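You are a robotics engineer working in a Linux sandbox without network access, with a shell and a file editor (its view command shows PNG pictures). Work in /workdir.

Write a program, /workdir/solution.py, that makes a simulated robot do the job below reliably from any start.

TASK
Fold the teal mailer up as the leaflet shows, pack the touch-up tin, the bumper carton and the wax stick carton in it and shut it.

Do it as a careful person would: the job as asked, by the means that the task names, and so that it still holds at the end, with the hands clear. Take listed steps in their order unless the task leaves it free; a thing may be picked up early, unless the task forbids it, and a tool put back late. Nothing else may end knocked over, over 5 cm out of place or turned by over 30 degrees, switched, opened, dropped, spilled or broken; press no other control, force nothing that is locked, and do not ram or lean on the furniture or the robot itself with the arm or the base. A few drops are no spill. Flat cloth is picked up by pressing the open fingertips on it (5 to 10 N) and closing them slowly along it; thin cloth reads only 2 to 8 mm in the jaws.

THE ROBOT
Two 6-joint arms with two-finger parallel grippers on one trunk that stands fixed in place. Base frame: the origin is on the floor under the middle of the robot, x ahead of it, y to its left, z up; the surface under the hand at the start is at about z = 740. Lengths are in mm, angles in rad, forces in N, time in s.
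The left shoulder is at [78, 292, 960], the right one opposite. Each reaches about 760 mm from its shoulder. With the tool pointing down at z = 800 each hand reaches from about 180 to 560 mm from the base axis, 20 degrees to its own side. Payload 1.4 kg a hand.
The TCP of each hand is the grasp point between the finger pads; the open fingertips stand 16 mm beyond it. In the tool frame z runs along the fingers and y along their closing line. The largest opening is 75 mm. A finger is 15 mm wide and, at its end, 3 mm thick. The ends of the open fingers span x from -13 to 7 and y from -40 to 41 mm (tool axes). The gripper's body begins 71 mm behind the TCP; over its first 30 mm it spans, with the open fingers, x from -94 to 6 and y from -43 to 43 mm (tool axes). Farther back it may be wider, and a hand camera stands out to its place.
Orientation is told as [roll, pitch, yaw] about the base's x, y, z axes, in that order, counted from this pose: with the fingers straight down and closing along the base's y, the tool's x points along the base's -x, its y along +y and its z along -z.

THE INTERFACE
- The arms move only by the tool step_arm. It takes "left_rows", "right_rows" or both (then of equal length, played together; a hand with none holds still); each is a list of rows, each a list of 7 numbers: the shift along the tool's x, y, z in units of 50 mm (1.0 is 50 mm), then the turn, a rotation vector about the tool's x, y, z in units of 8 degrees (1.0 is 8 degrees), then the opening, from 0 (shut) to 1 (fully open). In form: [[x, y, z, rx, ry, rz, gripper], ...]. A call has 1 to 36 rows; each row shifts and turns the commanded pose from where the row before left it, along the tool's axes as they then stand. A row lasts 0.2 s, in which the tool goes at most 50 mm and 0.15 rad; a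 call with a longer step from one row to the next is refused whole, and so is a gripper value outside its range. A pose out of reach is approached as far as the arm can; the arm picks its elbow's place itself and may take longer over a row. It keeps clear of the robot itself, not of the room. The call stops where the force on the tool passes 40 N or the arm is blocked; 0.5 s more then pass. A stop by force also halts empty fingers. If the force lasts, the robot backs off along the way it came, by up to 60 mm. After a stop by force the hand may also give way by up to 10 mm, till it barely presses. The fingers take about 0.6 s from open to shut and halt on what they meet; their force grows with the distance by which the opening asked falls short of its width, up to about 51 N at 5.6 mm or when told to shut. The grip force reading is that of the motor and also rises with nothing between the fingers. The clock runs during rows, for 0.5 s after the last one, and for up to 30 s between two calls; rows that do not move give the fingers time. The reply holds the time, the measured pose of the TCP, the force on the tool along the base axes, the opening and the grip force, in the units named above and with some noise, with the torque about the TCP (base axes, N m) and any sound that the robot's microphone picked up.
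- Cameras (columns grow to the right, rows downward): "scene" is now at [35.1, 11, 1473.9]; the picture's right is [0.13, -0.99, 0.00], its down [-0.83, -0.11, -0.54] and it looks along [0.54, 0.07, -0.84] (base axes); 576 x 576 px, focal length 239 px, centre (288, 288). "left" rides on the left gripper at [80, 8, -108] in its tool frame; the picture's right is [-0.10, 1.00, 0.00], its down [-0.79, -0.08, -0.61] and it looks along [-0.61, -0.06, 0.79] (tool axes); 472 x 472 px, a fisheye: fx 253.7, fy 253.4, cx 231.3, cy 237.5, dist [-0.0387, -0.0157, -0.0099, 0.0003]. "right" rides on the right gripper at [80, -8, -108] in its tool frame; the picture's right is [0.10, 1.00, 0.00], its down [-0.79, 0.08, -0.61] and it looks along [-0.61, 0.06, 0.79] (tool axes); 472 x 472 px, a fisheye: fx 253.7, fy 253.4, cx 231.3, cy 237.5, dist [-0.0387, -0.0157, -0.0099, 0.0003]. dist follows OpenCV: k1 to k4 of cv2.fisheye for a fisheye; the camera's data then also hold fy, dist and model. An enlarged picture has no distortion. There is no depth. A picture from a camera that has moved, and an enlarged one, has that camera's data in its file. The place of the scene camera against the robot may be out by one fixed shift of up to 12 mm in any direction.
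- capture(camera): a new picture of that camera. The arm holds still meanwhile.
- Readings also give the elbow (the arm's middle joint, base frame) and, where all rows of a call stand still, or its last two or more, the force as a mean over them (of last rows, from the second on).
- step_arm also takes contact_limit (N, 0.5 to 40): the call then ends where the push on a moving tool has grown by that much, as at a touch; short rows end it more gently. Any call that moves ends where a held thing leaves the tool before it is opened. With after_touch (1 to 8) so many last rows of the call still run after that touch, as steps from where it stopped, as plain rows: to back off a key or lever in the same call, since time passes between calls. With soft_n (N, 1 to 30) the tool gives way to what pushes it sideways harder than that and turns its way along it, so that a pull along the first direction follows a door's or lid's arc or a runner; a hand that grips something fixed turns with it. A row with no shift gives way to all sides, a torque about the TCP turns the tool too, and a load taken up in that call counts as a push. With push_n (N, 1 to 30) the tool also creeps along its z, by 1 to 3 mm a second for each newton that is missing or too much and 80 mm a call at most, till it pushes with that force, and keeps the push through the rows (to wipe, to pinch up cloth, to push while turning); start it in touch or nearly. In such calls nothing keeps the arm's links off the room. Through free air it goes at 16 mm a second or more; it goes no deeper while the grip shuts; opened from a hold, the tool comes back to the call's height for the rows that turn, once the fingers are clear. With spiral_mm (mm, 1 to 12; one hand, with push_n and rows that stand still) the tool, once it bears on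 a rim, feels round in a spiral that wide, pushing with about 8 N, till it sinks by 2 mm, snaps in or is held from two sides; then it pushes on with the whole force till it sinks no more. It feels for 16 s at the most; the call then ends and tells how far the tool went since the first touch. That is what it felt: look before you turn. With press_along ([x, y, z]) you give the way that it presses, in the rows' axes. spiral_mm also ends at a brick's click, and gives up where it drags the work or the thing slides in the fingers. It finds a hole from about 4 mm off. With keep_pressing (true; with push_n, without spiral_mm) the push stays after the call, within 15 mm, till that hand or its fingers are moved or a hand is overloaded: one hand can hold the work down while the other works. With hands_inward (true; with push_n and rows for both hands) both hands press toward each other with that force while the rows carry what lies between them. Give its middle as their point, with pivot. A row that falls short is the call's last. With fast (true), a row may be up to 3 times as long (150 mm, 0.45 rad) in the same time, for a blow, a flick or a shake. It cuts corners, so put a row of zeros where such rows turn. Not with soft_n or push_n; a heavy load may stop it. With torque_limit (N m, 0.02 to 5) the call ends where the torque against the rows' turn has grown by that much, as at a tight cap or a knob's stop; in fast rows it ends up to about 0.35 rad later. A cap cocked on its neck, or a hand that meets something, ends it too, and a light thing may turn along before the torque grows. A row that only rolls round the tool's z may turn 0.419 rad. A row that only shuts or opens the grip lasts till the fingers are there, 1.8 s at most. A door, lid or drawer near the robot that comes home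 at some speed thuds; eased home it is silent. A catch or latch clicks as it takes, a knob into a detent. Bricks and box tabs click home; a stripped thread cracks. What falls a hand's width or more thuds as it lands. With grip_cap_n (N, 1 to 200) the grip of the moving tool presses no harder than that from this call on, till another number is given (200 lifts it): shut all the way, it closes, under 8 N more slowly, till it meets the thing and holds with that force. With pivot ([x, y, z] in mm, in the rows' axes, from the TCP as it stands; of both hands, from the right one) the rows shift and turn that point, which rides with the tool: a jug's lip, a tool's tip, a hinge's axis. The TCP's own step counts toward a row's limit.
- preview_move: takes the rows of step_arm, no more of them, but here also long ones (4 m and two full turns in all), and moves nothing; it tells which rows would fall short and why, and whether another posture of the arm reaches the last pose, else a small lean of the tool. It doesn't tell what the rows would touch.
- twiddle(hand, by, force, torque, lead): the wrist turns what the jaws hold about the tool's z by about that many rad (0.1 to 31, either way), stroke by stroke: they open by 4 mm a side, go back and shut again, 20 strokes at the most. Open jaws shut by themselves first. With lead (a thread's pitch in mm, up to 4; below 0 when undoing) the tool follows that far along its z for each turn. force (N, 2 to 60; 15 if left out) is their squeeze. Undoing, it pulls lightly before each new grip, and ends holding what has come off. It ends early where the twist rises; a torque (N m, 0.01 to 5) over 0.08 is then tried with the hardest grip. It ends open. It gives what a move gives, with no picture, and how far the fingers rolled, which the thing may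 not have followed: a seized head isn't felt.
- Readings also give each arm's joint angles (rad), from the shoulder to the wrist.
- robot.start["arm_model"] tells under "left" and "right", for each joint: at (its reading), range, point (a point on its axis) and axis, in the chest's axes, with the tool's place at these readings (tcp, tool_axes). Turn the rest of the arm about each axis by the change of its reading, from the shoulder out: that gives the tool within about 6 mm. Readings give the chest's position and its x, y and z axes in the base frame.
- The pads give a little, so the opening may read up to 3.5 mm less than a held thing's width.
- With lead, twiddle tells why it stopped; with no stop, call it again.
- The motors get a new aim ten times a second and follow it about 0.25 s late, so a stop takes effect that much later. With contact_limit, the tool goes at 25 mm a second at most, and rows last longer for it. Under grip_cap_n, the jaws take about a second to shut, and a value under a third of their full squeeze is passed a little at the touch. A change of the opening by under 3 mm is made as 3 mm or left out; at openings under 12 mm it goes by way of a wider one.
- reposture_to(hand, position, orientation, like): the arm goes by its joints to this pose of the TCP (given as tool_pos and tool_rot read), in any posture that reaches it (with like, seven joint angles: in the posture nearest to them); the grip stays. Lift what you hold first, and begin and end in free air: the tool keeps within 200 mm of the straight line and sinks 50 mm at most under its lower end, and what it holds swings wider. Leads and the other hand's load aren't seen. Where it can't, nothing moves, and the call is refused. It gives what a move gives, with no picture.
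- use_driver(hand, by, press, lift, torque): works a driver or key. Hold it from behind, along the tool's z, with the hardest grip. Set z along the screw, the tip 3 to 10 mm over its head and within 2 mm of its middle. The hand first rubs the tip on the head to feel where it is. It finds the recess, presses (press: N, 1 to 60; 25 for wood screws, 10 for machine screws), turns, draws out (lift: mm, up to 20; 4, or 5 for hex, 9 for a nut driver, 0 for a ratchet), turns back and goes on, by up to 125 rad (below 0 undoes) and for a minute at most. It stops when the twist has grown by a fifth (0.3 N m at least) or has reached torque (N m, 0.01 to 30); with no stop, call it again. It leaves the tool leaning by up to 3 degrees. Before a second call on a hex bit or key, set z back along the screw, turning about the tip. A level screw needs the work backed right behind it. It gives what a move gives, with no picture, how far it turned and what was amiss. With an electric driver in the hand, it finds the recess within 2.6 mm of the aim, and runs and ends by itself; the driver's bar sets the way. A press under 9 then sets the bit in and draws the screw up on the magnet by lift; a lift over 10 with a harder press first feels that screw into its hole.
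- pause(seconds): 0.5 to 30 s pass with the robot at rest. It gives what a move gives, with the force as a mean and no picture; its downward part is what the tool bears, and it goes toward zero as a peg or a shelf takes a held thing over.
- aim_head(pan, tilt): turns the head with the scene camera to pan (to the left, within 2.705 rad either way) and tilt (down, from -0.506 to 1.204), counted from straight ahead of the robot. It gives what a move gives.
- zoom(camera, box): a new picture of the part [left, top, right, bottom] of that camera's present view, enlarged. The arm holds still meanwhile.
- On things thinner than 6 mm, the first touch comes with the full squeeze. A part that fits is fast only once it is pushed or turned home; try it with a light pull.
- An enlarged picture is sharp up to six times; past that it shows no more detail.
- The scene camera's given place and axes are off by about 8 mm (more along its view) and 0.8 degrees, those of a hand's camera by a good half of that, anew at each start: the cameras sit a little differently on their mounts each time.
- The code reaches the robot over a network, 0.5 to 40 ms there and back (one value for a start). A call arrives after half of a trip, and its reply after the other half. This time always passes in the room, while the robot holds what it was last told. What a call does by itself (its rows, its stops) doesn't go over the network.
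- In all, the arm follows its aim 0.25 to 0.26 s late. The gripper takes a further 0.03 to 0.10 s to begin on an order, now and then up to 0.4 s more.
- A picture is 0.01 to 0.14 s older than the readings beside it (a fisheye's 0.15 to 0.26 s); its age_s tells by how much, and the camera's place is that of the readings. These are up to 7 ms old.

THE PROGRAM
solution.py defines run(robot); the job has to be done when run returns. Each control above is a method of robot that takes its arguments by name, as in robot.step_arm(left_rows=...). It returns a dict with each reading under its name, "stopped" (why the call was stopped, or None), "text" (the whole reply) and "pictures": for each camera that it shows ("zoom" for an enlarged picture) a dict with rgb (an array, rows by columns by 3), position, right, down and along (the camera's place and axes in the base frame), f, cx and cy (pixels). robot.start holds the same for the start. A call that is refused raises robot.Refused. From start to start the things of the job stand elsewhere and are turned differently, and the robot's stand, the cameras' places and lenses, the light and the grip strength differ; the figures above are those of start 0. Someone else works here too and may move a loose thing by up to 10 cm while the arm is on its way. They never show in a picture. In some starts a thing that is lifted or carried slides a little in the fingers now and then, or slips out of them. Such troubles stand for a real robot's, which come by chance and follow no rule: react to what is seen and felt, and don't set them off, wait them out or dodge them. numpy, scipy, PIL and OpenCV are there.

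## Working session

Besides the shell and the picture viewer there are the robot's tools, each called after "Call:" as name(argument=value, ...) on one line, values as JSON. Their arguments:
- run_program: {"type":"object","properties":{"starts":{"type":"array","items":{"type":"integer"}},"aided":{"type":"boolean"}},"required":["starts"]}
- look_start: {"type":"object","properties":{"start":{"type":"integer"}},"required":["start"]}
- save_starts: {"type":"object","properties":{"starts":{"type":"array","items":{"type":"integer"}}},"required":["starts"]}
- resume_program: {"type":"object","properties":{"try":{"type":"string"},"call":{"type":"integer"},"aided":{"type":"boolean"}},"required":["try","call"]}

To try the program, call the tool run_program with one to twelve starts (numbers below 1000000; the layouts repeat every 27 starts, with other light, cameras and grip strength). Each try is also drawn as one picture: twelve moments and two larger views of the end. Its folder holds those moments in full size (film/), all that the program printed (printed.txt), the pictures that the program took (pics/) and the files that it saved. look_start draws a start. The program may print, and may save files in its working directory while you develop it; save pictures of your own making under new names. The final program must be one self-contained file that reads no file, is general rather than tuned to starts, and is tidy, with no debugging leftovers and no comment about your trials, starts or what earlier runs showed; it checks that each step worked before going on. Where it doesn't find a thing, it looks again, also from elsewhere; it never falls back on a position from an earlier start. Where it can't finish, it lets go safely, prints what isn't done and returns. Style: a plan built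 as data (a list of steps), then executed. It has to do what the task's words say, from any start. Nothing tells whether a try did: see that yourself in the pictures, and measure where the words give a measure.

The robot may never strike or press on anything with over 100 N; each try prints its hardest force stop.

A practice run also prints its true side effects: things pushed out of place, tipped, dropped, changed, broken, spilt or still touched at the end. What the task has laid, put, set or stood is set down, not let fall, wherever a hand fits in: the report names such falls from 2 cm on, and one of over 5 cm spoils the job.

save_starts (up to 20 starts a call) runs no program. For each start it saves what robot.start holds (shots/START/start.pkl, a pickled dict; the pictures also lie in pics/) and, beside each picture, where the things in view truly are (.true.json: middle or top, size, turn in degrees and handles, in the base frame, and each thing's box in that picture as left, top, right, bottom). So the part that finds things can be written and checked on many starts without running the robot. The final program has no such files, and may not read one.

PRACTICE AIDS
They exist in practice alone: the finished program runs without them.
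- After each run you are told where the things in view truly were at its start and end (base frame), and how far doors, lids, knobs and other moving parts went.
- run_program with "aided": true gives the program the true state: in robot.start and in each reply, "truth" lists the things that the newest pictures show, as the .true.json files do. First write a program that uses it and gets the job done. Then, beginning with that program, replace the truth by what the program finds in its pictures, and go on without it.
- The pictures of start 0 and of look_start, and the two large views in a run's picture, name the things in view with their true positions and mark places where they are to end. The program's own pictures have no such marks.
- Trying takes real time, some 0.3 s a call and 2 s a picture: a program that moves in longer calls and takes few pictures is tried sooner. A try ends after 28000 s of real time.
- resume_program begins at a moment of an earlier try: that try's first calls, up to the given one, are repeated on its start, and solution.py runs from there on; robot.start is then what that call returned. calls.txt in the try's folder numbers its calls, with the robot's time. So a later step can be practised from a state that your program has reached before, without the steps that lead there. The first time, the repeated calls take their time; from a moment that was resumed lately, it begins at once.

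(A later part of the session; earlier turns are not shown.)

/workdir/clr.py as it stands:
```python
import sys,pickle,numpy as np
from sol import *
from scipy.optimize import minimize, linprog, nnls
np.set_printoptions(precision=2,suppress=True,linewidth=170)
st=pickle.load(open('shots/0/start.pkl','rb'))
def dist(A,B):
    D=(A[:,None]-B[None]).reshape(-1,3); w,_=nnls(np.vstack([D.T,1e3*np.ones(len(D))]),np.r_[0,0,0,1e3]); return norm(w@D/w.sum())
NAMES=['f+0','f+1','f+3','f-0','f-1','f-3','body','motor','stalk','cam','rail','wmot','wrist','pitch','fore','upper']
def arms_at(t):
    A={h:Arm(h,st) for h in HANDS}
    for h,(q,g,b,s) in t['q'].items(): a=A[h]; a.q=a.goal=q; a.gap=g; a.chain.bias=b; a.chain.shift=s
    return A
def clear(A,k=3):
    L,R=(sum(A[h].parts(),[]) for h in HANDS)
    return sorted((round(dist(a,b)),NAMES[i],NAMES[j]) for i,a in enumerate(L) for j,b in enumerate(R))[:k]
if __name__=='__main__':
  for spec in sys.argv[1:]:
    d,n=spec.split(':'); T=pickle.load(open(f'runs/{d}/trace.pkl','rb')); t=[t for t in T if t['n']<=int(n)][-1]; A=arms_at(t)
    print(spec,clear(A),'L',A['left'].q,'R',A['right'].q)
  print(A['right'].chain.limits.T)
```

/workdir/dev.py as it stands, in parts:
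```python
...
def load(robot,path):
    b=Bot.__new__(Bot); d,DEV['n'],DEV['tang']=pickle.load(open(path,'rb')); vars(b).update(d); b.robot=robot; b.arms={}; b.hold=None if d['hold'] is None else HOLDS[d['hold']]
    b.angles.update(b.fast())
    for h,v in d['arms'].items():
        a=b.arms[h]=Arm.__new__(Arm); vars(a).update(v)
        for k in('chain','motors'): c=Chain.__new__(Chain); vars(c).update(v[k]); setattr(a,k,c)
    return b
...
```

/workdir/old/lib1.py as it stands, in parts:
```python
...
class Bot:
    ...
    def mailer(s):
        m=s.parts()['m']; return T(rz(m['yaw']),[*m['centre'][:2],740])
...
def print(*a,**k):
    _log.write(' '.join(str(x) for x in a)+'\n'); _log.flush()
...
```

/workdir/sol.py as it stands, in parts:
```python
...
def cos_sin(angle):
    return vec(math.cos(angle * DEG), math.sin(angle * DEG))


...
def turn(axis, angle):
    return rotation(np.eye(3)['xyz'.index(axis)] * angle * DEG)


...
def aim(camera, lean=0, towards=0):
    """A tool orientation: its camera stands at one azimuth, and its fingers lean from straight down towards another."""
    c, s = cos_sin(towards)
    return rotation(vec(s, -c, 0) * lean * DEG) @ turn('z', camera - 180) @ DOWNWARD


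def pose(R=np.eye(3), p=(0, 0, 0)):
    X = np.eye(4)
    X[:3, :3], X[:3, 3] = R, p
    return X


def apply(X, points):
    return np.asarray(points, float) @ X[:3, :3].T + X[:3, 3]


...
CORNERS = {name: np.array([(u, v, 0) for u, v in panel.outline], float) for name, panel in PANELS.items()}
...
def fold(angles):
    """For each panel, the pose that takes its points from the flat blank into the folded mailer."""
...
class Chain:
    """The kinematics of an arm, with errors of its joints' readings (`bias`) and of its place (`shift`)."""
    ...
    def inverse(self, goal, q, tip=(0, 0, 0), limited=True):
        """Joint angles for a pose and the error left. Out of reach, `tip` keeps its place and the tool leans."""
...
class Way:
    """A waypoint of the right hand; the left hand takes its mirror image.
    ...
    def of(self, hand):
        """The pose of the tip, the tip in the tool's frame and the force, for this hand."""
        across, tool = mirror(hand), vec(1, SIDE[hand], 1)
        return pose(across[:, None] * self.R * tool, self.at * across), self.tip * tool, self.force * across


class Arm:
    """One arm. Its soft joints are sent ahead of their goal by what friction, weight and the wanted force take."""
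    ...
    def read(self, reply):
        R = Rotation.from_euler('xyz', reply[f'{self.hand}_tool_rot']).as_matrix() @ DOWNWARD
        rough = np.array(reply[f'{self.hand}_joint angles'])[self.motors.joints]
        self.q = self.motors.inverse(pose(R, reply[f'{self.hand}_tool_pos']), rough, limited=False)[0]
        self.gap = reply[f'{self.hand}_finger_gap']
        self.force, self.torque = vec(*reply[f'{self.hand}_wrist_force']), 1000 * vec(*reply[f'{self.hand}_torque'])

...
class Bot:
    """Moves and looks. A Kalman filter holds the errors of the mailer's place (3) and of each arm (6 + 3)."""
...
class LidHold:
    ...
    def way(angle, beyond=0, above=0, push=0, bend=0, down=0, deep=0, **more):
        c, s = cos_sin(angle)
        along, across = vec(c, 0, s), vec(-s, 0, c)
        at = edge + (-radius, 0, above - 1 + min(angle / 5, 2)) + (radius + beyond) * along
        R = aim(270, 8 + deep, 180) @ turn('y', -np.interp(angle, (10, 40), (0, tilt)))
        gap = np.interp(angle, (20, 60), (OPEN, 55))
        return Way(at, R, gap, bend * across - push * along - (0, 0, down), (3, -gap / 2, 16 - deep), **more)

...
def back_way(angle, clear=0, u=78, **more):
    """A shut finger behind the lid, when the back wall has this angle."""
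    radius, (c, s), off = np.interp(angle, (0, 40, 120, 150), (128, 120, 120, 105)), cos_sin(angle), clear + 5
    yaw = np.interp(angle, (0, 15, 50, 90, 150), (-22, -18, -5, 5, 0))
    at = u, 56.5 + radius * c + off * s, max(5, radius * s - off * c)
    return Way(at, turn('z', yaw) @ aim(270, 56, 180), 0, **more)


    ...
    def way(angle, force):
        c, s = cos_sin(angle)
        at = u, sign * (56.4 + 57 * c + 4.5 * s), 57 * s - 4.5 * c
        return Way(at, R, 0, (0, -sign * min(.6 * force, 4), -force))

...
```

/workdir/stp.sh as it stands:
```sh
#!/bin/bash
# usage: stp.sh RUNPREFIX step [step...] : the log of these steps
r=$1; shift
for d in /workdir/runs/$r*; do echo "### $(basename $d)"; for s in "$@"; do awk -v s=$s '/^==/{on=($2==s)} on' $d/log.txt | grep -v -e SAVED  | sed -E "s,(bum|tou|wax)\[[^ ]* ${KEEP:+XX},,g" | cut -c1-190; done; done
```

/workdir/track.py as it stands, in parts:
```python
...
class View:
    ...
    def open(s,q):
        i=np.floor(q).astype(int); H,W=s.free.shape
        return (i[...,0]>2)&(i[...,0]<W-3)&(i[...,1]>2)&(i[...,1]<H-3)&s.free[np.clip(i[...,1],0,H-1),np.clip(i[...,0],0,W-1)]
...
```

View /tmp/m.jpg

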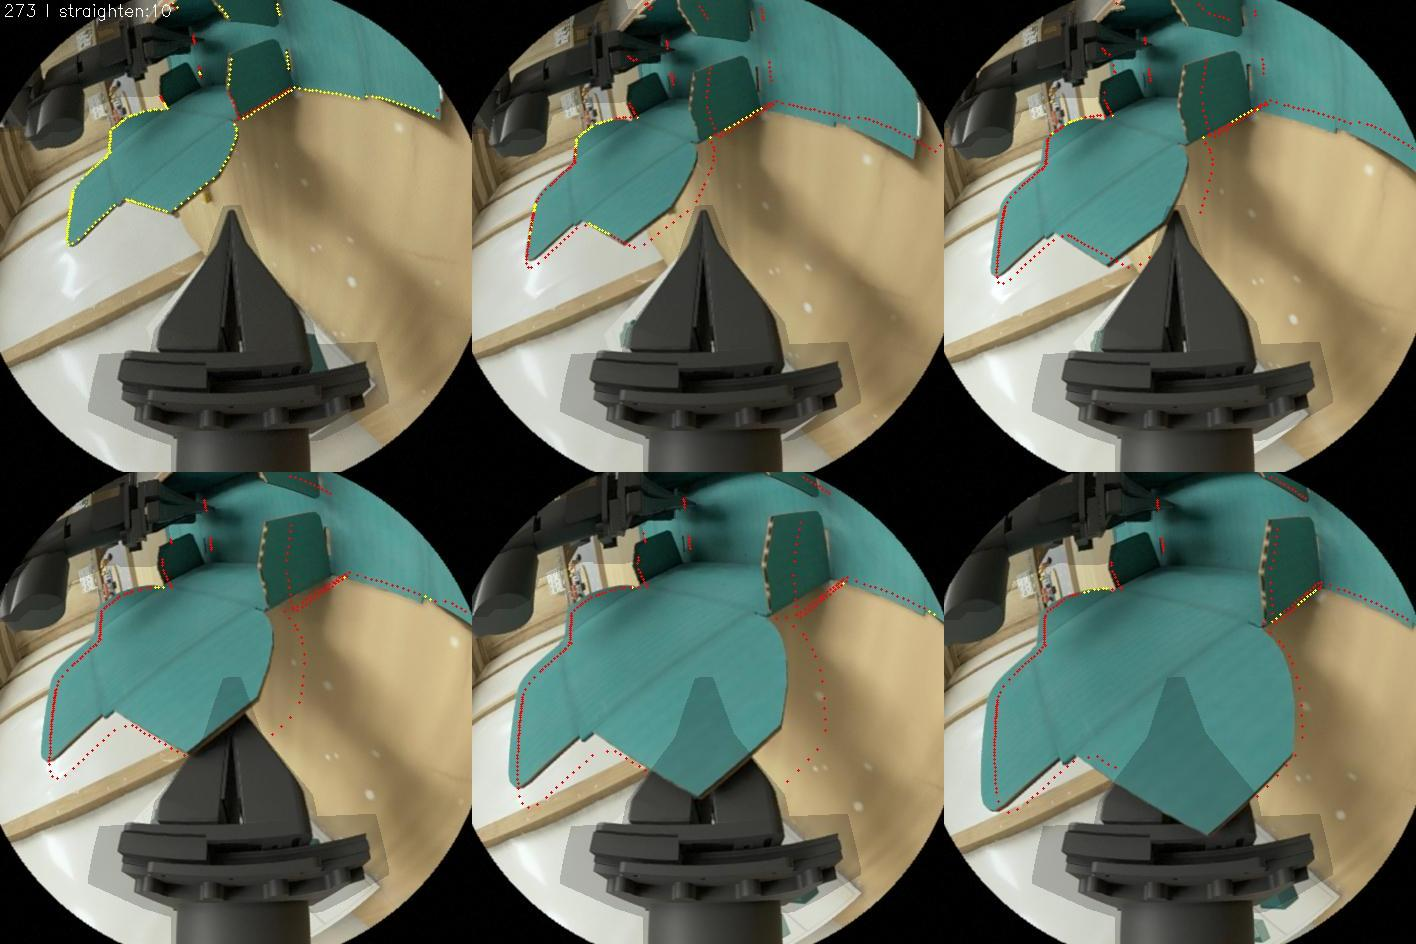

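```bash
cd /workdir && cat > /tmp/ck.py <<'E'
import sys; sys.path.insert(0,'/workdir')
from clr import *
import pickle
np.set_printoptions(precision=1,suppress=True,linewidth=200)
class U(pickle.Unpickler):
    def find_class(s,m,n):
        import sol
        return getattr(sol,n) if hasattr(sol,n) and not m.startswith('numpy') else super().find_class(m,n)
def ck(path):
    d,n,t=U(open('/workdir/runs/'+path+'.ck','rb')).load()
    b=Bot.__new__(Bot); vars(b).update(d); b.arms={}; b.hold=None
    for h,v in d['arms'].items():
        a=b.arms[h]=Arm.__new__(Arm); vars(a).update(v)
        for k in('chain','motors'): c=Chain.__new__(Chain); vars(c).update(v[k]); setattr(a,k,c)
    return b
def probe(b,h,way,k=2,ang=None):
    a=b.arms[h]; X,tip,_=way.of(h); q,err=a.chain.inverse(b.mailer@X@pose(p=-tip),a.home,tip)
    P={nm:apply(b.mailer@X,CORNERS[nm]) for nm,X in fold(ang or b.angles).items()}
    parts=sum(a.parts(q,way.gap if way.gap is not None else 0),[])
    return np.round(np.degrees(q)).astype(int).tolist(),round(err,1),sorted((round(dist(x,y)),NAMES[i],nm) for i,x in enumerate(parts) for nm,y in P.items())[:k]
E
python3 - <<'E'
exec(open('/tmp/ck.py').read())
b=ck('132_start94/13'); b.angles['lid']=-1.5; b.angles['back']=73.7
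for clear in (14,26):
  for u in (168,148,125,100,78):
    print(clear,u,probe(b,'left',back_way(72,clear,u),3))
print('lower')
def bw(angle,clear,u,radius=120,tilt=56,yaw=0):
    (c, s), off = cos_sin(angle), clear + 5
    return Way((u, 56.5 + radius * c + off * s, max(5, radius * s - off * c)), turn('z', yaw) @ aim(270, tilt, 180), 0)
for r,t,y in ((100,56,0),(100,66,0),(100,45,0),(120,66,0),(120,45,0)):
  for u in (168,148,125,100,78):
    print(r,t,y,u,probe(b,'left',bw(72,24,u,r,t,y),2))
E
```

```text
14 168 ([-3, 77, 29, 85, 31, -10], np.float64(8.4), [(19, 'f-0', 'left wing'), (21, 'f+0', 'left wing'), (50, 'f-1', 'left wing')])
14 148 ([0, 76, 29, 81, 35, -2], np.float64(0.7), [(15, 'f-0', 'left wing'), (17, 'f+0', 'left wing'), (27, 'f-1', 'left wing')])
14 125 ([3, 75, 31, 77, 35, 1], np.float64(0.0), [(9, 'f-0', 'left wing'), (9, 'f-1', 'left wing'), (12, 'f+0', 'left wing')])
14 100 ([6, 72, 37, 70, 35, 6], np.float64(0.0), [(5, 'f-1', 'left wing'), (7, 'f+1', 'left wing'), (8, 'f-0', 'left wing')])
14 78 ([8, 71, 39, 65, 35, 10], np.float64(0.0), [(3, 'f-1', 'left wing'), (5, 'f-3', 'left wing'), (6, 'f+1', 'left wing')])
26 168 ([-4, 79, 29, 85, 25, -16], np.float64(20.4), [(23, 'f-0', 'left wing'), (24, 'f+0', 'left wing'), (56, 'f-1', 'left wing')])
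26 148 ([0, 76, 29, 77, 35, 1], np.float64(2.7), [(26, 'f-0', 'left wing'), (28, 'f+0', 'left wing'), (32, 'f-1', 'left wing')])
26 125 ([3, 76, 29, 75, 35, 4], np.float64(1.8), [(18, 'f-1', 'left wing'), (19, 'f-0', 'left wing'), (23, 'f+0', 'left wing')])
26 100 ([6, 76, 29, 72, 35, 7], np.float64(1.0), [(16, 'f-1', 'left wing'), (18, 'f+1', 'left wing'), (18, 'f-3', 'left wing')])
26 78 ([8, 76, 29, 70, 35, 11], np.float64(0.5), [(14, 'f-1', 'left wing'), (16, 'f-3', 'left wing'), (17, 'f+1', 'left wing')])
lower
100 56 0 168 ([-2, 78, 29, 79, 35, -4], np.float64(1.5), [(35, 'f-0', 'left wing'), (38, 'f+0', 'left wing')])
100 56 0 148 ([0, 78, 29, 78, 35, -2], np.float64(0.5), [(25, 'f-0', 'left wing'), (29, 'f+0', 'left wing')])
100 56 0 125 ([3, 77, 32, 73, 35, 2], np.float64(0.0), [(17, 'f-1', 'left wing'), (18, 'f-0', 'left wing')])
100 56 0 100 ([6, 74, 38, 67, 35, 7], np.float64(0.0), [(9, 'f-1', 'left wing'), (9, 'f-3', 'left wing')])
100 56 0 78 ([8, 73, 40, 62, 35, 11], np.float64(0.0), [(8, 'f-3', 'left wing'), (9, 'body', 'left wing')])
100 66 0 168 ([-5, 83, 29, 85, 18, -20], np.float64(14.5), [(30, 'f-0', 'left wing'), (32, 'f+0', 'left wing')])
100 66 0 148 ([-1, 81, 29, 78, 25, -5], np.float64(1.5), [(27, 'f-0', 'left wing'), (30, 'f+0', 'left wing')])
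100 66 0 125 ([1, 81, 29, 75, 25, -1], np.float64(0.2), [(21, 'f-0', 'left wing'), (21, 'f-1', 'left wing')])
100 66 0 100 ([4, 77, 38, 65, 25, 5], np.float64(0.0), [(13, 'f-1', 'left wing'), (13, 'f-3', 'left wing')])
100 66 0 78 ([6, 75, 43, 57, 25, 11], np.float64(0.0), [(10, 'body', 'left wing'), (10, 'f-3', 'left wing')])
100 45 0 168 ([1, 75, 29, 79, 46, -1], np.float64(0.8), [(33, 'f-0', 'left wing'), (37, 'f+0', 'left wing')])
100 45 0 148 ([3, 75, 29, 78, 46, 2], np.float64(0.2), [(23, 'f-0', 'left wing'), (25, 'f-1', 'left wing')])
100 45 0 125 ([5, 74, 32, 74, 46, 5], np.float64(0.0), [(11, 'f-1', 'left wing'), (15, 'f-3', 'left wing')])
100 45 0 100 ([8, 73, 34, 71, 46, 9], np.float64(0.0), [(8, 'f-1', 'left wing'), (8, 'f-3', 'left wing')])
100 45 0 78 ([10, 73, 34, 68, 47, 12], np.float64(0.0), [(6, 'f-3', 'left wing'), (7, 'f-1', 'left wing')])
120 66 0 168 ([-4, 79, 29, 79, 25, -5], np.float64(3.9), [(31, 'f-0', 'left wing'), (32, 'f+0', 'left wing')])
120 66 0 148 ([-1, 79, 29, 77, 25, -2], np.float64(2.6), [(25, 'f-0', 'left wing'), (27, 'f+0', 'left wing')])
120 66 0 125 ([1, 79, 29, 75, 25, 1], np.float64(1.3), [(20, 'f-0', 'left wing'), (20, 'f-1', 'left wing')])
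120 66 0 100 ([4, 79, 29, 71, 25, 5], np.float64(0.0), [(16, 'f-1', 'left wing'), (18, 'f-3', 'left wing')])
120 66 0 78 ([6, 76, 36, 62, 25, 11], np.float64(0.0), [(14, 'f-1', 'left wing'), (14, 'f-3', 'left wing')])
120 45 0 168 ([-2, 75, 29, 85, 37, -10], np.float64(20.9), [(21, 'f-0', 'left wing'), (23, 'f+0', 'left wing')])
120 45 0 148 ([3, 73, 29, 78, 46, 4], np.float64(2.0), [(22, 'f-0', 'left wing'), (24, 'f-1', 'left wing')])
120 45 0 125 ([5, 73, 29, 76, 46, 7], np.float64(1.4), [(15, 'f-0', 'left wing'), (15, 'f-1', 'left wing')])
120 45 0 100 ([8, 73, 29, 74, 46, 10], np.float64(1.1), [(12, 'f-1', 'left wing'), (14, 'f+1', 'left wing')])
120 45 0 78 ([10, 73, 29, 72, 47, 13], np.float64(1.0), [(10, 'f-1', 'left wing'), (12, 'f+1', 'left wing')])
```

```bash
cd /workdir && cat src/6_things.py; ./stp.sh 132_start94 16 | cut -c1-220 | tail -42
```

```text
# ---- Looking over the table ----

def survey(bot, attempt):
    """Looks over the table from the head; each further attempt holds the arms elsewhere and turns the head."""
    bot.go('both', (ASIDE, Way((330, 300, 330), aim(270, 45, 90)))[attempt % 2], frame=DESK, settle=3)
    if attempt:
        bot.take(bot.robot.aim_head(pan=(0, -.3, .3)[attempt % 3], tilt=1))
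    return bot.head_view(vec(450, 0, TABLE), 220 if attempt else 190)


def loose_creases(bot):
    """The creases of the parts that have been worked on, unless a latched side wall holds them fast."""
    return [name for name in CREASES
            if name not in bot.fast() and any(abs(bot.angles[other]) > 1 for other in CREASES if hangs_on(other, name))]


def locate_mailer(bot, disturbed):
    """Finds the mailer from the head and then from both hands; gives the head's view."""
    for attempt in range(3):
        head = survey(bot, attempt)
        rough = search(head, bot.angles, bot.mailer, 200, 180 if lies_flat(bot) else 60)
        if rough is None:
            continue
        bot.place(bot.mailer if bot.mailer is not None and close(bot.mailer, rough, 30, 8) else rough)
        x, y = np.clip(bot.mailer[0, 3] - 70, 260, 380), bot.mailer[1, 3]
        bot.move({hand: [Way((max(200 - SIDE[hand] * y, 140), x, 180), aim(320, 8, 140), OPEN)] for hand in HANDS},
                 frame=DESK, settle=3)
        loose = dict.fromkeys(loose_creases(bot) if disturbed else (), 6)
        for creases in ([], list(loose)):
            views = {hand: bot.view(hand) for hand in HANDS}
            bot.angles = rescan([head, *views.values()], bot.mailer, bot.angles, creases)
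            found = [bot.observe(hand, view, loose, start=search(view, bot.angles, bot.mailer, 80, 15))
                     for hand, view in views.items()]
            bot.align_head(head)
        if all(found):
            return head
    raise Trouble('the mailer is not to be seen')


def locate(bot, disturbed=False):
    """Finds the mailer, the leaflet and the things, wherever they are."""
    view = locate_mailer(bot, disturbed)
    if bot.near_limit is None:
        reach = apply(bot.mailer, OUTLINE)[:, 0]
        bot.near_limit, bot.far_limit = reach.min(), max(find_leaflet(view) or 0, reach.max() + 10)
    bot.items = {}
    if len(bot.latched) == 2 and bot.angles['lid'] < 15 and bot.angles['tuck'] < 15:
        look_into_box(bot)
    for attempt in range(1, 4):
        missing = SIZES.keys() - bot.packed - bot.items.keys()
        bot.items.update({name: X for name in missing if (X := find_item(view, name)) is not None})
        if missing <= bot.items.keys():
            break
        view = survey(bot, attempt)


# ---- Sliding the blank ----

SHOULDER = {hand: vec(60, -300 * SIDE[hand]) for hand in HANDS}
SIDE_SPOTS = [(u, v) for u in (200, 220) for v in (-25, 0, 25)]
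FLAT_SPOTS = [*itertools.product((40, 85, 130, 160, 200, 225), (-30, 0, 30)), (120, 185), (125, 90), (125, -85),
              *itertools.product((30, 70), (-95, 90, 150, 200, 260))]
WELL_ON_CARD = cv2.erode(AREAS.max(0), np.ones((17, 17))) > 0


def lies_flat(bot):
    return bot.angles['back'] < 8 and bot.angles['front'] < 8


def route(bot, goal):
    """The poses through which the blank slides to a goal without touching the leaflet."""
    start = bot.mailer
    count = math.ceil(max(norm(goal[:2, 3] - start[:2, 3]) / 20, abs(wrap(yaw_of(goal) - yaw_of(start))) / 5, 2))
    poses = [blend(start, goal, t) for t in np.linspace(0, 1, count + 1)]
    for X in poses[1:-1] if lies_flat(bot) else ():
        X[0, 3] -= max(apply(X, OUTLINE)[:, 0].max() - bot.far_limit + 10, 0)
    return poses


def drag_spots(bot, poses):
    """Two points of the card on which the hands can bear all along the way, even if they slip; or None."""
    spots = np.array([(u * side, v, 0) for side in (1, -1) for u, v in (FLAT_SPOTS if lies_flat(bot) else SIDE_SPOTS)])
    tracks = np.array([apply(X, spots) for X in poses])
    slipped = spots + .3 * (tracks[-1] - tracks[0]) @ poses[-1][:3, :3]
    usable = WELL_ON_CARD[cell(slipped)] & (tracks[..., 0] > np.clip(bot.near_limit + 10, 270, 315)).all(0)
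    cost = {}
    for hand in HANDS:
        reach = norm(tracks[..., :2] - SHOULDER[hand], axis=2)
        cost[hand] = np.where(usable & ((reach > 230) & (reach < 460)).all(0),
                              norm(tracks[..., :2] - (370, -150 * SIDE[hand]), axis=2).max(0), np.inf)
    apart = (tracks[:, :, None, 1] - tracks[:, None, :, 1]).min(0) > 260
    total = np.where(apart, cost['left'][:, None] + cost['right'], np.inf)
    best = np.unravel_index(total.argmin(), total.shape)
    return dict(zip(HANDS, spots[list(best)])) if total[best] < np.inf else None


def drag(bot, poses, spots):
    """Two fingertips bear on the card and slide it through some poses."""
    def point(hand, X):
        return apply(inv(DESK) @ X, spots[hand]) * mirror(hand)

    def way(hand, X, height, force=(0, 0, 0), step=25):
        lean = 15 if bot.angles['back'] > 60 else 0  # away from the wings of an upright lid
        return Way(point(hand, X) + (0, 0, height), aim(315, lean, 180), 0, force, step=step)

    def pull(hand, X, Y):
        shift = point(hand, Y) - point(hand, X)
        return 2.5 * shift / max(norm(shift), 2) + press

    def move(path, settle=2):
        bot.move({hand: path(hand) for hand in HANDS}, frame=DESK, settle=settle)

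    press, end = vec(0, 0, -6), poses[-1]
    move(lambda h: [way(h, bot.mailer, 70), way(h, bot.mailer, 35)])
    for hand in HANDS:
        bot.look(hand)
    move(lambda h: [way(h, bot.mailer, 8, step=10), way(h, bot.mailer, 2, press, 3)], settle=1)
    move(lambda h: [way(h, Y, 2, pull(h, X, Y), 8) for X, Y in itertools.pairwise(poses)])
    forces = {hand: pull(hand, *poses[-2:]) for hand in HANDS}
    for _ in range(4):
        lag = {hand: -bot.miss(hand, DESK) * (1, 1, 0) for hand in HANDS}
        if max(map(norm, lag.values())) < 3.5:
            break
        forces = {hand: np.clip(forces[hand] + .15 * lag[hand], -6, 6) for hand in HANDS}
        move(lambda h: [way(h, end, 2, forces[h])])
    move(lambda h: [way(h, end, 2, press), way(h, end, 3), way(h, end, 12), way(h, end, 70)])
    bot.mailer, view = end, bot.view('left')
    travel = np.mean([norm(point(hand, end) - point(hand, poses[0])) for hand in HANDS])
    bot.observe('left', view, moved=3 + travel / 8, start=search(view, bot.angles, end, 80, 15))
    bot.look('right')


def slide_to(bot, goal):
    """Brings the blank to a place, in short hauls."""
    bot.site = goal
    for haul in range(16):
        if close(bot.mailer, goal, 7 + haul / 2, 2 + haul / 4):
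            return
        poses = route(bot, goal)[:7]
        while (spots := drag_spots(bot, poses)) is None:
            if len(poses) < 3:
                raise Trouble('the hands find no hold on the card')
            poses.pop()
        drag(bot, poses, spots)
    raise Trouble('the card does not follow the fingers')


# ---- Moving the tin and the cartons ----

WORK_ZONE = np.array([(x, y * side) for side in (1, -1) for x, y in ((150, 385), (440, 385), (560, 215), (640, 110))])
Grasp = namedtuple('Grasp', 'hand name frame lean')
PACK_LEAN = 31


def intrusion(point, zones):
    """How far a thing at this point comes into the room round any of the zones."""
    hulls = [cv2.convexHull(zone[:, :2].astype(np.float32)) for zone in zones]
    return max([cv2.pointPolygonTest(hull, (float(point[0]), float(point[1])), True) + 60 for hull in hulls] + [0])


def hand_for(bot, name):
    return 'left' if bot.items[name][1, 3] > (-60 if name == 'tin' else 60) else 'right'


def bearing(hand, point):
    return math.atan2(*(point[:2] - SHOULDER[hand])[::-1]) / DEG


def facing(point, azimuth):
    """A frame on the table whose v axis has this azimuth."""
    return flat(*point[:2], azimuth - 90)


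def item_way(height, lean, gap=None, back=0, camera=270, **more):
    """A hand over the thing at a frame's origin, leaning along the frame's v axis."""
    return Way((0, 4 - back, height), aim(camera, lean, 90), gap, **more)


def fits(bot, hand, frame, lean, height=5, camera=270):
    """Whether a hand can come down at a frame, clear of the robot and of the standing mailer."""
    for z in (height, 75):
        corners = bot.arms[hand].parts_at(item_way(z, lean, back=z / 4, camera=camera), frame)
        if corners is None or not lies_flat(bot) and (
                np.abs(apply(inv(bot.mailer), corners) - (0, 20, 150)) < (175, 100, 180)).all(1).any():
            return False
    return True


def grasp_for(bot, name, leans=(30, 15, 0, 42, -15)):
    """A way to take a thing by its width, or None."""
    hand, X = hand_for(bot, name), bot.items[name]
    radial = bearing(hand, X[:2, 3])
    turns = (0, 25, -25, 50, -50) if name == 'tin' else sorted(wrap(yaw_of(X) - radial + vec(0, 180)), key=abs)
    grasps = (Grasp(hand, name, facing(X[:2, 3], radial + t), lean) for lean in leans for t in turns if abs(t) < 105)
    return next((grasp for grasp in grasps if fits(bot, hand, grasp.frame, grasp.lean)), None)


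def glance(bot, hand, name, frame, way):
    """Looks at a thing from over the place where it was last seen; false if it has moved from there."""
    bot.go(hand, way, frame=frame, settle=3)
    before, found = bot.items[name], find_item(bot.view(hand), name, bot.items[name])
    if found is None:
        raise Trouble(f'the {name} is gone from its place')
    bot.items[name] = found
    return norm(found[:2, 3] - before[:2, 3]) < 35


def check_grip(bot):
    hand, name, _, _ = bot.carried
    if not 12 < bot.arms[hand].gap < SIZES[name][1] + 6:
        bot.carried = None
        raise Trouble(f'the {name} is not in the fingers')


def pick(bot, grasp):
    """Takes a thing and lifts it a little; false if it does not lie as the grasp supposes."""
    hand, name, frame, lean = grasp
    bot.go(hand, item_way(130, lean, OPEN, 50), frame=frame, settle=0)
    for height in (75, 38):
        stayed = glance(bot, hand, name, frame, item_way(height, lean, OPEN, height / 4))
        twist = 0 if name == 'tin' else (yaw_of(bot.items[name]) - yaw_of(frame)) % 180 - 90
        if not stayed or abs(twist) > 20:
            return False
        frame = flat(*bot.items[name][:2, 3], yaw_of(frame) + twist)
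    bot.go(hand, item_way(30, lean, min(SIZES[name][1] + 26, OPEN), step=10), item_way(5, lean, step=8),
           frame=frame, settle=2, trim=1)
    bot.go(hand, item_way(5, lean, 0), frame=frame, settle=7, grip_cap_n=25)
    bot.carried = grasp._replace(frame=frame)
    bot.go(hand, item_way(45, lean, step=10), frame=frame, settle=2)
    check_grip(bot)
    return True


def set_down(bot, frame):
    """Sets the carried thing on the table."""
    hand, name, _, lean = bot.carried
    bot.go(hand, item_way(45, lean, step=18), frame=frame, settle=0)
    check_grip(bot)
    bot.go(hand, item_way(4, lean, step=6), frame=frame, settle=2)
    bot.go(hand, item_way(4, lean, min(SIZES[name][1] + 20, OPEN)), frame=frame, settle=3, grip_cap_n=200)
    bot.carried, bot.items[name] = None, frame @ pose(turn('z', 90))
    bot.go(hand, item_way(40, lean, back=10, step=12), frame=frame, settle=0)


def free_spot(bot, hand, name, zones, lean, towed=False):
    """The nearest place on the table that is out of the way and within reach."""
    start, others = bot.items[name][:2, 3], [X[:2, 3] for other, X in bot.items.items() if other != name]
    zones = zones + [apply(bot.mailer, OUTLINE)]

    def cost(spot):
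        room = min([norm(start + (spot - start) * t - other) * (1 if t == 1 else 1.4 if towed else 9)
                    for other in others for t in sweep(0, 1, 4)], default=999)
        stretch = max(norm(spot - SHOULDER[hand]) - (460 if towed else 520), 0) * (25 if towed else 3)
        return norm(spot - start) + 20 * intrusion(spot, zones) + 40 * max(110 - room, 0) + stretch

    farthest = int(min(bot.far_limit - 65, 600))
    spots = [vec(x, -SIDE[hand] * y) for x in range(370, farthest, 20) for y in range(260, 461, 20)]
    for spot in sorted(spots, key=cost):
        if fits(bot, hand, frame := facing(spot, bearing(hand, spot)), lean):
            return frame
    raise Trouble(f'there is no free place for the {name}')


def rub(bot, hand, top, start, end, ways):
    """A fingertip comes down on a thing of height `top` and slides it from one frame to another.

    `ways` gives the hand's waypoint at the start and at the end, for a height and further options.
    """
    first, last = ways
    shift = end[:3, 3] - start[:3, 3]
    pull = 2 * shift / max(norm(shift), 1) + (0, 0, -6)
    bot.go(hand, first(top + 15), first(top + 5, step=5), first(top, force=(0, 0, -6), step=2), frame=start, settle=2)
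    bot.go(hand, first(top, force=pull @ start[:3, :3] * mirror(hand)), frame=start, settle=0)
    bot.go(hand, last(top, force=pull @ end[:3, :3] * mirror(hand), step=10), last(top + 1), last(top + 25), frame=end)


def tow(bot, hand, name, zones):
    """Draws a thing that is too far off for a grasp nearer, under a fingertip; the camera is turned aside."""
    def leaning(angle):
        return lambda height, back=4, **more: item_way(height, angle, 0, back, camera=0, **more)

    top, azimuth = SIZES[name][2], bearing(hand, bot.items[name][:2, 3])
    frame, spot = facing(bot.items[name][:2, 3], azimuth), free_spot(bot, hand, name, zones, 30, towed=True)
    far = leaning(next((a for a in (30, 40, 48) if fits(bot, hand, frame, a, top, camera=0)), 55))
    bot.go(hand, far(140, 110), frame=frame, settle=0)
    while not glance(bot, hand, name, frame, far(90, 60)):
        frame = facing(bot.items[name][:2, 3], azimuth)
    frame = facing(bot.items[name][:2, 3], azimuth)
    rub(bot, hand, top, frame, spot, (far, leaning(30)))
    bot.items[name] = spot @ inv(frame) @ bot.items[name]
    return spot


def put_aside(bot, name, zones):
    """Moves a thing to a free place outside the zones."""
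    hand, grasp = hand_for(bot, name), grasp_for(bot, name)
    if grasp is None:
        spot, lean = tow(bot, hand, name, zones), 30
    else:
        spot, lean = free_spot(bot, hand, name, zones, grasp.lean), grasp.lean
        if not pick(bot, grasp):
            return
        set_down(bot, spot)
    glance(bot, hand, name, spot, item_way(75, lean, OPEN, 19))
    bot.go(hand, item_way(130, lean, back=50), frame=spot, settle=0)


def clear(bot, zones, fetch=False):
    """Moves whatever lies in the zones out of them and, with `fetch`, brings near what is out of reach."""
    for moves in range(9):
        depth = {name: intrusion(X[:2, 3], zones) for name, X in bot.items.items()}
        names = [name for name in depth if depth[name] > 15 or fetch and grasp_for(bot, name) is None]
        if not names:
            return locate(bot) if moves else None
        name = max(names, key=depth.get)
        bot.go(OTHER[hand_for(bot, name)], ASIDE, frame=DESK, settle=0)
        put_aside(bot, name, zones + [WORK_ZONE])
    raise Trouble(f'the {name} stays in the way')


def square_up(bot):
    """Lays the flat blank square to the robot, between the table's edge and the leaflet, with free room round it."""
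    goal = flat(max(min(np.clip(bot.near_limit + 28, 305, 328), bot.far_limit - 322), 285), 0, -90)
    clear(bot, [apply(X, OUTLINE) for X in route(bot, goal)[1:]])
    slide_to(bot, goal)
    clear(bot, [WORK_ZONE], fetch=True)


def make_space(bot):
    """Slides the blank away from the robot, now that its lid is off the table."""
    slide_to(bot, flat(np.clip(bot.far_limit - 205, 400, 406), 0, -90))


# ---- Packing ----

BERTHS = {'tin': (-53, 12), 'bumper carton': (9, 0), 'wax stick carton': (64, 12)}  # u in the box, and the hand's roll


def look_into_box(bot):
    """Notes which things lie in the box, and gives the points of them that show."""
    view = bot.head_view(apply(bot.mailer, (0, 0, 40)), 60)
    bot.align_head(view)
    found = {name: points for name in SIZES if (points := find_in_box(view, bot.mailer, name)) is not None}
    bot.packed = set(found)
    return found


def put_in(bot, name):
    """Sets a thing down on the floor of the box; the hand rolls away from the nearer side wall."""
    for _ in range(5):
        if name not in bot.items:
            raise Trouble(f'the {name} is not to be seen')
        grasp = grasp_for(bot, name, (PACK_LEAN,))
        if grasp is None:
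            put_aside(bot, name, [])
        elif pick(bot, grasp):
            break
    else:
        raise Trouble(f'the {name} cannot be taken')
    hand, width = grasp.hand, SIZES[name][1]
    u, roll = BERTHS[name][0] * SIDE[hand], BERTHS[name][1]
    level = aim(270, PACK_LEAN, 90)
    R, (c, s) = turn('y', -np.sign(u) * roll) @ level, cos_sin(roll)

    def way(height, gap=None, step=25):
        return Way((u - np.sign(u) * height * s / c, 7, 6 + width / 2 * s + height), R, gap, step=step)

    bot.go(hand, Way((215, -20, 45), level, step=18), settle=0)
    check_grip(bot)
    bot.go(hand, Way((190, -20, 100), level), Way((.7 * u, 0, 100), R, step=18), settle=3)
    check_grip(bot)
    bot.look(hand)
    bot.go(hand, way(80), way(28, step=10), trim=1)
    bot.go(hand, way(0, step=6), settle=2)
    bot.go(hand, way(0, width + 9), settle=3, grip_cap_n=200)
    bot.carried = None
    del bot.items[name]
    bot.go(hand, way(30, step=10), way(90), READY, settle=2)


def pack(bot, name):
    """Puts a thing into the box and sees that it leaves room along the side walls for the lid's wings."""
    change_hold(bot, None)
    if name not in bot.packed:
        put_in(bot, name)
    for _ in range(3):
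        points = look_into_box(bot).get(name)
        if points is None:
            raise Trouble(f'the {name} is not in the box')
        excess = max(points[:, 0].max() - 84, 0) + min(points[:, 0].min() + 84, 0)
        if abs(excess) < 4:
            return
        hand, (u, v) = 'right' if excess > 0 else 'left', points.mean(0)
        start, end = (bot.mailer @ pose(p=(x, v, 0)) for x in (u, u - excess - 4 * np.sign(excess)))

        def way(height, **more):
            return Way((0, 0, height), turn('y', -12) @ aim(270, PACK_LEAN, 90), 0, **more)

        bot.go(hand, way(110), frame=start)
        rub(bot, hand, SIZES[name][2] + 2 * HALF_CARD, start, end, (way, way))
        bot.go(hand, way(110), frame=end)
        bot.go(hand, READY)


[422] survey:2  | l [428,206,209] e[-2,-4,-1] g75 | r [430,211,210] e[0,1,0] g74
[426] locate_mailer:9  | l [171,377,179] e[-1,-3,-1] g75 | r [227,380,179] e[-1,0,-1] g74
[428] see l locate_mailer:15 40 0.16 REJECTED [0. 0. 0.] lo:90/50 back:90/74 lt:11/3 lfe:111/91 front:-9/86 li:13/2 lw:0/46 rbe:51/91 rfe:-15/90 rw:15/18 tuck:15/-0
[428] see r locate_mailer:15 41 0.16 REJECTED [0. 0. 0.] lo:90/50 back:90/74 lt:11/3 lfe:111/91 front:-9/86 li:13/2 lw:0/46 rbe:51/91 rfe:-15/90 rw:15/18 tuck:15/-0
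rescan front:-9>-9/86 back:90>90/74 tuck:15>15/-0 lfe:111>111/91 lo:90>90/50 lt:11>11/3 li:13>13/2 rfe:-15>-15/90 rbe:51>51/91
[430] see l locate_mailer:15 44 0.16 REJECTED [0. 0. 0.] lo:90/50 back:90/74 lt:11/3 lfe:111/91 front:-9/86 li:13/2 lw:0/46 rbe:51/91 rfe:-15/90 rw:15/18 tuck:15/-0
[430] see r locate_mailer:15 42 0.16 REJECTED [0. 0. 0.] lo:90/50 back:90/74 lt:11/3 lfe:111/91 front:-9/86 li:13/2 lw:0/46 rbe:51/91 rfe:-15/90 rw:15/18 tuck:15/-0
RECOVER
[431] withdraw:6  | l [170,376,180] e[-1,-1,1] g75
[432] withdraw:8  | l [183,367,291] e[1,-1,3] g75
[433] withdraw:6  | r [225,381,180] e[-1,0,0] g74
[434] withdraw:8  | r [237,371,288] e[-1,0,0] g74
[435] let_go:14  | l [430,209,210] e[0,-1,0] g75
[437] let_go:14  | r [430,208,210] e[0,-2,0] g74
[439] survey:2  | l [430,209,210] e[0,-1,0] g75 | r [429,209,210] e[-1,-1,0] g74
[442] locate_mailer:9  | l [171,379,179] e[-1,-1,-1] g75 | r [227,380,178] e[-1,0,-2] g74
[444] see l locate_mailer:15 40 0.15 REJECTED [0. 0. 0.] lo:90/50 back:90/74 lt:11/3 lfe:111/91 front:-9/86 li:13/2 lw:0/46 rbe:51/91 rfe:-15/90 rw:15/18 tuck:15/-0
[444] see r locate_mailer:15 40 0.15 REJECTED [0. 0. 0.] lo:90/50 back:90/74 lt:11/3 lfe:111/91 front:-9/86 li:13/2 lw:0/46 rbe:51/91 rfe:-15/90 rw:15/18 tuck:15/-0
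rescan front:-9>-9/86 back:90>90/74 tuck:15>15/-0 lfe:111>111/91 lo:90>90/50 lt:11>11/3 li:13>13/2 rfe:-15>-15/90 rbe:51>51/91
[446] see l locate_mailer:15 42 0.15 REJECTED [0. 0. 0.] lo:90/50 back:90/74 lt:11/3 lfe:111/91 front:-9/86 li:13/2 lw:0/46 rbe:51/91 rfe:-15/90 rw:15/18 tuck:15/-0
[446] see r locate_mailer:15 39 0.15 REJECTED [0. 0. 0.] lo:90/50 back:90/74 lt:11/3 lfe:111/91 front:-9/86 li:13/2 lw:0/46 rbe:51/91 rfe:-15/90 rw:15/18 tuck:15/-0
[447] survey:2  | l [331,298,331] e[1,-2,1] g75 | r [329,299,331] e[-1,-1,1] g74
[451] locate_mailer:9  | l [170,378,177] e[-2,-2,-3] g75 | r [228,379,178] e[0,-1,-2] g74
[453] see l locate_mailer:15 38 0.14 REJECTED [0. 0. 0.] lo:90/50 back:90/74 lt:11/3 lfe:111/91 front:-9/86 li:13/2 lw:0/46 rbe:51/91 rfe:-15/90 rw:15/18 tuck:15/-0
[453] see r locate_mailer:15 37 0.13 REJECTED [0. 0. 0.] lo:90/50 back:90/74 lt:11/3 lfe:111/91 front:-9/86 li:13/2 lw:0/46 rbe:51/91 rfe:-15/90 rw:15/18 tuck:15/-0
rescan front:-9>-9/86 back:90>90/74 tuck:15>15/-0 lfe:111>111/91 lo:90>90/50 lt:11>11/3 li:13>13/2 rfe:-15>-15/90 rbe:51>51/91
[455] see l locate_mailer:15 38 0.13 REJECTED [0. 0. 0.] lo:90/50 back:90/74 lt:11/3 lfe:111/91 front:-9/86 li:13/2 lw:0/46 rbe:51/91 rfe:-15/90 rw:15/18 tuck:15/-0
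[455] see r locate_mailer:15 29 0.11 REJECTED [0. 0. 0.] lo:90/50 back:90/74 lt:11/3 lfe:111/91 front:-9/86 li:13/2 lw:0/46 rbe:51/91 rfe:-15/90 rw:15/18 tuck:15/-0
[456] survey:2  | l [429,207,209] e[-1,-3,-1] g75 | r [429,210,210] e[-1,0,0] g74
[460] locate_mailer:9  | l [172,378,179] e[0,-2,-1] g75 | r [227,379,178] e[-1,-1,-2] g74
[462] see l locate_mailer:15 38 0.13 REJECTED [0. 0. 0.] lo:90/50 back:90/74 lt:11/3 lfe:111/91 front:-9/86 li:13/2 lw:0/46 rbe:51/91 rfe:-15/90 rw:15/18 tuck:15/-0
[462] see r locate_mailer:15 39 0.15 REJECTED [0. 0. 0.] lo:90/50 back:90/74 lt:11/3 lfe:111/91 front:-9/86 li:13/2 lw:0/46 rbe:51/91 rfe:-15/90 rw:15/18 tuck:15/-0
rescan front:-9>-9/86 back:90>90/74 tuck:15>15/-0 lfe:111>111/91 lo:90>90/50 lt:11>11/3 li:13>13/2 rfe:-15>-15/90 rbe:51>51/91
[464] see l locate_mailer:15 38 0.14 REJECTED [0. 0. 0.] lo:90/50 back:90/74 lt:11/3 lfe:111/91 front:-9/86 li:13/2 lw:0/46 rbe:51/91 rfe:-15/90 rw:15/18 tuck:15/-0
[464] see r locate_mailer:15 42 0.17 REJECTED [0. 0. 0.] lo:90/50 back:90/74 lt:11/3 lfe:111/91 front:-9/86 li:13/2 lw:0/46 rbe:51/91 rfe:-15/90 rw:15/18 tuck:15/-0
[465] withdraw:6  | l [172,375,177] e[0,-3,-2] g75
[466] withdraw:8  | l [185,367,291] e[1,-1,4] g75
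[467] withdraw:6  | r [224,380,179] e[-1,0,0] g74
[468] withdraw:8  | r [237,369,288] e[-1,-1,0] g74
[469] let_go:14  | l [431,208,211] e[1,-2,1] g75
[471] let_go:14  | r [429,208,210] e[-1,-2,0] g74
FINAL UNDONE roll the left side wall and latch it lid~0 lt=3 lw=46 lid=-2 rt=-0 rw=18 tuck=-0
```

```bash
cd /workdir && grep -n "^def \|^class " src/3_vision.py; sed -n '/^def refine/,/^def find_item/p' src/3_vision.py
```

```text
9:def camera_pose(picture):
13:class View:
123:def panel_poses(mailer, angles):
127:def refine(view, expected, covariance, angles, slack, start=None):
162:def agreement(fit):
167:def edge_merit(view, panels, crease):
174:def likeliest_angle(view, fit, crease, expected, slack):
185:def best_fit(view, mailer, covariance, angles, slack, other_place=None):
202:def search(view, angles, near=None, reach=150, turning=180):
223:def postures(crease):
235:def rescan(views, mailer, angles, creases):
265:def tints(view):
273:def colour_mask(view, name):
282:def fit_item(view, name, hull):
299:def find_item(view, name, near=None):
324:def find_in_box(view, mailer, name):
338:def find_leaflet(view):
def refine(view, expected, covariance, angles, slack, start=None):
    """Fits the model to the picture's edges.

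    `expected` is the mailer's pose in the camera's frame and `covariance` that of its twist; `slack` tells how many
    degrees each crease may differ from `angles`. The fit begins at the pose `start`, if one is given.
    """
    n, current = len(CREASES), expected if start is None else start
    prior = block_diag(np.diag([(slack.get(name, .01) * DEG) ** -2 for name in CREASES]), inv(covariance))
    offset = current @ inv(expected)
    change, fitted = np.r_[np.zeros(n), offset[:3, 3], rotvec_of(offset)], angles
    for reach in (20, 12, 8, 5, 3, 3):
        panels = panel_poses(current, fitted)
        rim = view.rim(panels)
        lit = view.sample(view.smooth[..., 1], rim.pixels - 2.5 * rim.normals) > 10
        seen = rim.panel[view.usable(rim.pixels) & lit]
        error, found = view.match(rim.pixels, rim.normals, reach)
        error, (panel, points, pixels, normals) = error[found], (x[found] for x in rim)
        slope = np.stack([np.sum((view.project(points + .1 * e) - pixels) * normals, 1) / .1 for e in np.eye(3)], 1)
        swings = [np.cross(points - apply(X, (*PANELS[name].crease, 0)), slope) @ X[:3, :3] @ crease_axis(name)
                  for name, X in zip(CREASES, panels[1:])]
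        J = np.c_[MOVED_BY[panel] * np.stack(swings, 1), slope, np.cross(points, slope)]
        step = np.zeros(n + 6)
        for softness in (2, 1, 1, 1, 1):
            outlier = 1 + ((error - J @ step) / max(reach / 4, .8) / softness) ** 2
            weight = outlier ** (-1 if reach > 4 else -2) / max(reach / 2, 1.5) ** 2
            information = J.T @ (J * weight[:, None]) + prior
            step = np.linalg.solve(information, J.T @ (weight * error) - prior @ change)
        change += step
        fitted = {name: angles[name] + x / DEG for name, x in zip(CREASES, change)}
        current = pose(rotation(step[n + 3:]), step[n:n + 3]) @ current
    spread, names = inv(information), np.array(list(PANELS))
    return Fit(current, change[n:], spread[n:, n:], fitted, dict(zip(CREASES, np.sqrt(np.diag(spread)) / DEG)),
               Counter(names[seen]), Counter(names[panel[np.abs(error - J @ step) < 1.3]]))


def agreement(fit):
    """The share of the expected edge points that the picture bears out."""
    return fit.matched.total() / max(fit.seen.total(), 90)


def edge_merit(view, panels, crease):
    """How well the picture shows the edges of all that hangs on a crease."""
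    rim = view.rim(panels, MOVED_BY[RIM_PANEL, CREASES.index(crease)])
    contrast = np.max([view.contrast(rim.pixels + shift * rim.normals, rim.normals) for shift in (-2, 0, 2)], 0)
    return np.sum((contrast - .35)[view.usable(rim.pixels)])


def likeliest_angle(view, fit, crease, expected, slack):
    """The angle near the expected one at which a crease's edges show best; a folded flap may clearly show elsewhere."""
    def merit(angle):
        panels = panel_poses(fit.pose, {**fit.angles, crease: angle})
        return edge_merit(view, panels, crease) - 7 * (angle < expected - 4 * slack)

    folded_flap = crease.endswith(('ear', 'wing')) and expected > 60 and slack >= 10
    low = -45 if folded_flap else max(expected - 4 * slack, -3 if expected >= 0 else -70)
    return max(np.arange(low, min(expected + 4 * slack, 178), 2.5), key=merit)


def best_fit(view, mailer, covariance, angles, slack, other_place=None):
    """The best of the fits that begin as expected, at another place, and with other angles of the loose creases."""
    expected, start = inv(view.pose) @ mailer, None
    fit = refine(view, expected, covariance, angles, slack)
    if other_place is not None:
        other = refine(view, expected, covariance, angles, slack, inv(view.pose) @ other_place)
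        if other.matched.total() > fit.matched.total():
            fit, start = other, inv(view.pose) @ other_place
    for name in CREASES:
        if slack[name] > 3 and fit.matched[name] < .7 * fit.seen[name] + 4:
            trial = {**angles, name: likeliest_angle(view, fit, name, angles[name], slack[name])}
            other = refine(view, expected, covariance, trial, slack, start)
            if other.matched.total() > fit.matched.total() + 3:
                fit, angles = other, trial
    return fit


def search(view, angles, near=None, reach=150, turning=180):
    """The mailer's rough pose: where its outline covers the most teal and the least of anything else."""
    half, eye = 85, view.pose[:3, 3]
    teal = view.rectified(2 * view.teal - 1)
    if near is None:
        near = flat(*TABLE_GRID[np.unravel_index(cv2.blur(np.maximum(teal, 0), (50, 50)).argmax(), teal.shape)][:2], 0)
    allowed, padded = norm(TABLE_GRID - near[:3, 3], axis=-1) < reach, np.pad(teal, half)
    outlines = [apply(X, CORNERS[name]) for name, X in fold(angles).items()]
    best, most = None, 100
    for yaw in yaw_of(near) + np.arange(-turning, turning, 3):
        shape = np.zeros((2 * half + 1,) * 2, np.float32)
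        for outline in outlines:
            corners = apply(flat(*near[:2, 3], yaw), outline)
            shadow = eye + (corners - eye) * (eye[2] - TABLE) / np.maximum(eye[2] - corners[:, 2:], 30)
            cv2.fillPoly(shape, [np.round((shadow - near[:3, 3])[:, 1::-1] / CELL + half).astype(np.int32)], 1)
        score = cv2.matchTemplate(padded, shape, cv2.TM_CCORR) * allowed
        if score.max() > most:
            best, most = flat(*TABLE_GRID[np.unravel_index(score.argmax(), score.shape)][:2], yaw), score.max()
    return best


def postures(crease):
    """Angles to try for a crease, together with those of the creases that run on from it."""
    hand, _, kind = crease.rpartition(' ')
    if kind == 'outer':
        return [sided(hand, {'outer': outer, 'top': .45 * bend, 'inner': .55 * bend})
                for outer in range(0, 91, 10) for bend in range(0, 181, 12)]
    if kind == 'lid':
        return [{'lid': lid, 'tuck': tuck} for lid in range(0, 91, 10) for tuck in range(0, 91, 15)]
    low, high = {'ear': (-45, 110), 'wing': (-18, 110), 'front': (0, 100), 'back': (0, 100)}.get(kind, (0, 0))
    return [{crease: angle} for angle in range(low, high, 9)]


def rescan(views, mailer, angles, creases):
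    """The angles of creases that may stand anywhere: each in turn is set where the outline best covers the teal."""
    gains = [(2 * view.teal - 1) * view.free * (norm(mailer[:3, 3] - view.pose[:3, 3]) / view.focal[0]) ** 2
             for view in views]  # in square millimetres

    def merit(trial):
        panels = [apply(mailer @ X, CORNERS[name]) for name, X in fold(trial).items()]
        total = -100 * sum(abs(trial[name] - angles[name]) ** .5 for name in creases)
        for view, gain in zip(views, gains):
            mask = np.zeros(gain.shape, np.uint8)
            for corners in panels:
                outline = np.linspace(corners, np.roll(corners, -1, 0), 3, endpoint=False, axis=1).reshape(-1, 3)
                cv2.fillPoly(mask, [np.clip(view.pixels(outline), -3000, 3000).astype(np.int32)], 1)
            total += cv2.mean(gain, mask)[0] * cv2.countNonZero(mask)
        return total

    best = dict(angles)
    for name in 2 * creases:
        best = max([best] + [{**best, **trial} for trial in postures(name)], key=merit)
    for name in creases:
        best = max(({**best, name: best[name] + change} for change in (0, -3, 3, -6, 6)), key=merit)
    return best


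# ---- Seeing the other things ----

SIZES = {'tin': (54, 54, 22), 'wax stick carton': (80, 28, 19), 'bumper carton': (70, 45, 20)}
FAN = np.array([cos_sin(angle) for angle in np.arange(0, 360, 11.25)]).T


def tints(view):
    """The logarithms of red, green and blue, measured against those of the wooden table top."""
    colours = np.log(view.smooth + 5)
    red, green, blue = colours.transpose(2, 0, 1)
    wood = view.free & (red > green) & (red - green < .4) & (green - blue > .2)
    return (colours - np.median(colours[wood if wood.any() else view.free], 0)).transpose(2, 0, 1)


def colour_mask(view, name):
    red, green, blue = tints(view)
    if name == 'tin':
        return cv2.morphologyEx(((blue - red > .3) & view.free).astype(np.uint8), cv2.MORPH_OPEN, np.ones((5, 5)))
    tint = (red - green) / .33 if name == 'bumper carton' else (green - blue) / .22 * (np.abs(red - green) < .28)
    strong, weak = (cv2.medianBlur(((tint > least) & view.free).astype(np.uint8), 3) for least in (1, .55))
    return cv2.morphologyEx(binary_propagation(strong, mask=weak).astype(np.uint8), cv2.MORPH_CLOSE, np.ones((13, 13)))


def fit_item(view, name, hull):
    """The pose on the table at which a thing best fills an outline in the picture, and the misfit that is left."""
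    length, width, height = SIZES[name]
    shape = (cylinder((0, 0, height - 1), (0, 0, height), length / 2 - 3, 16) if name == 'tin' else
             cuboid((-length / 2, length / 2), (-width / 2, width / 2), (0, height)))
    middle = view.on_table(hull, shape[:, 2].mean()).mean(0)
    scale, extent = view.focal[0] / norm(middle - view.pose[:3, 3]), (hull @ FAN).max(0)

    def gaps(x):
        return np.r_[((view.pixels(apply(flat(*x[:3]), shape)) @ FAN).max(0) + x[3] - extent) / scale, x[3]]

    fits = [least_squares(gaps, vec(*middle[:2], yaw, 0), loss='soft_l1', max_nfev=25)
            for yaw in ((0,) if name == 'tin' else (0, 45, 90, 135))]
    fit = min(fits, key=lambda f: f.cost)
    return flat(*fit.x[:3]), (np.abs(fit.fun).mean() * scale + max(abs(fit.x[3]) - 2, 0)) / (1 + 1.5 * scale)


def find_item(view, name, near=None):
```

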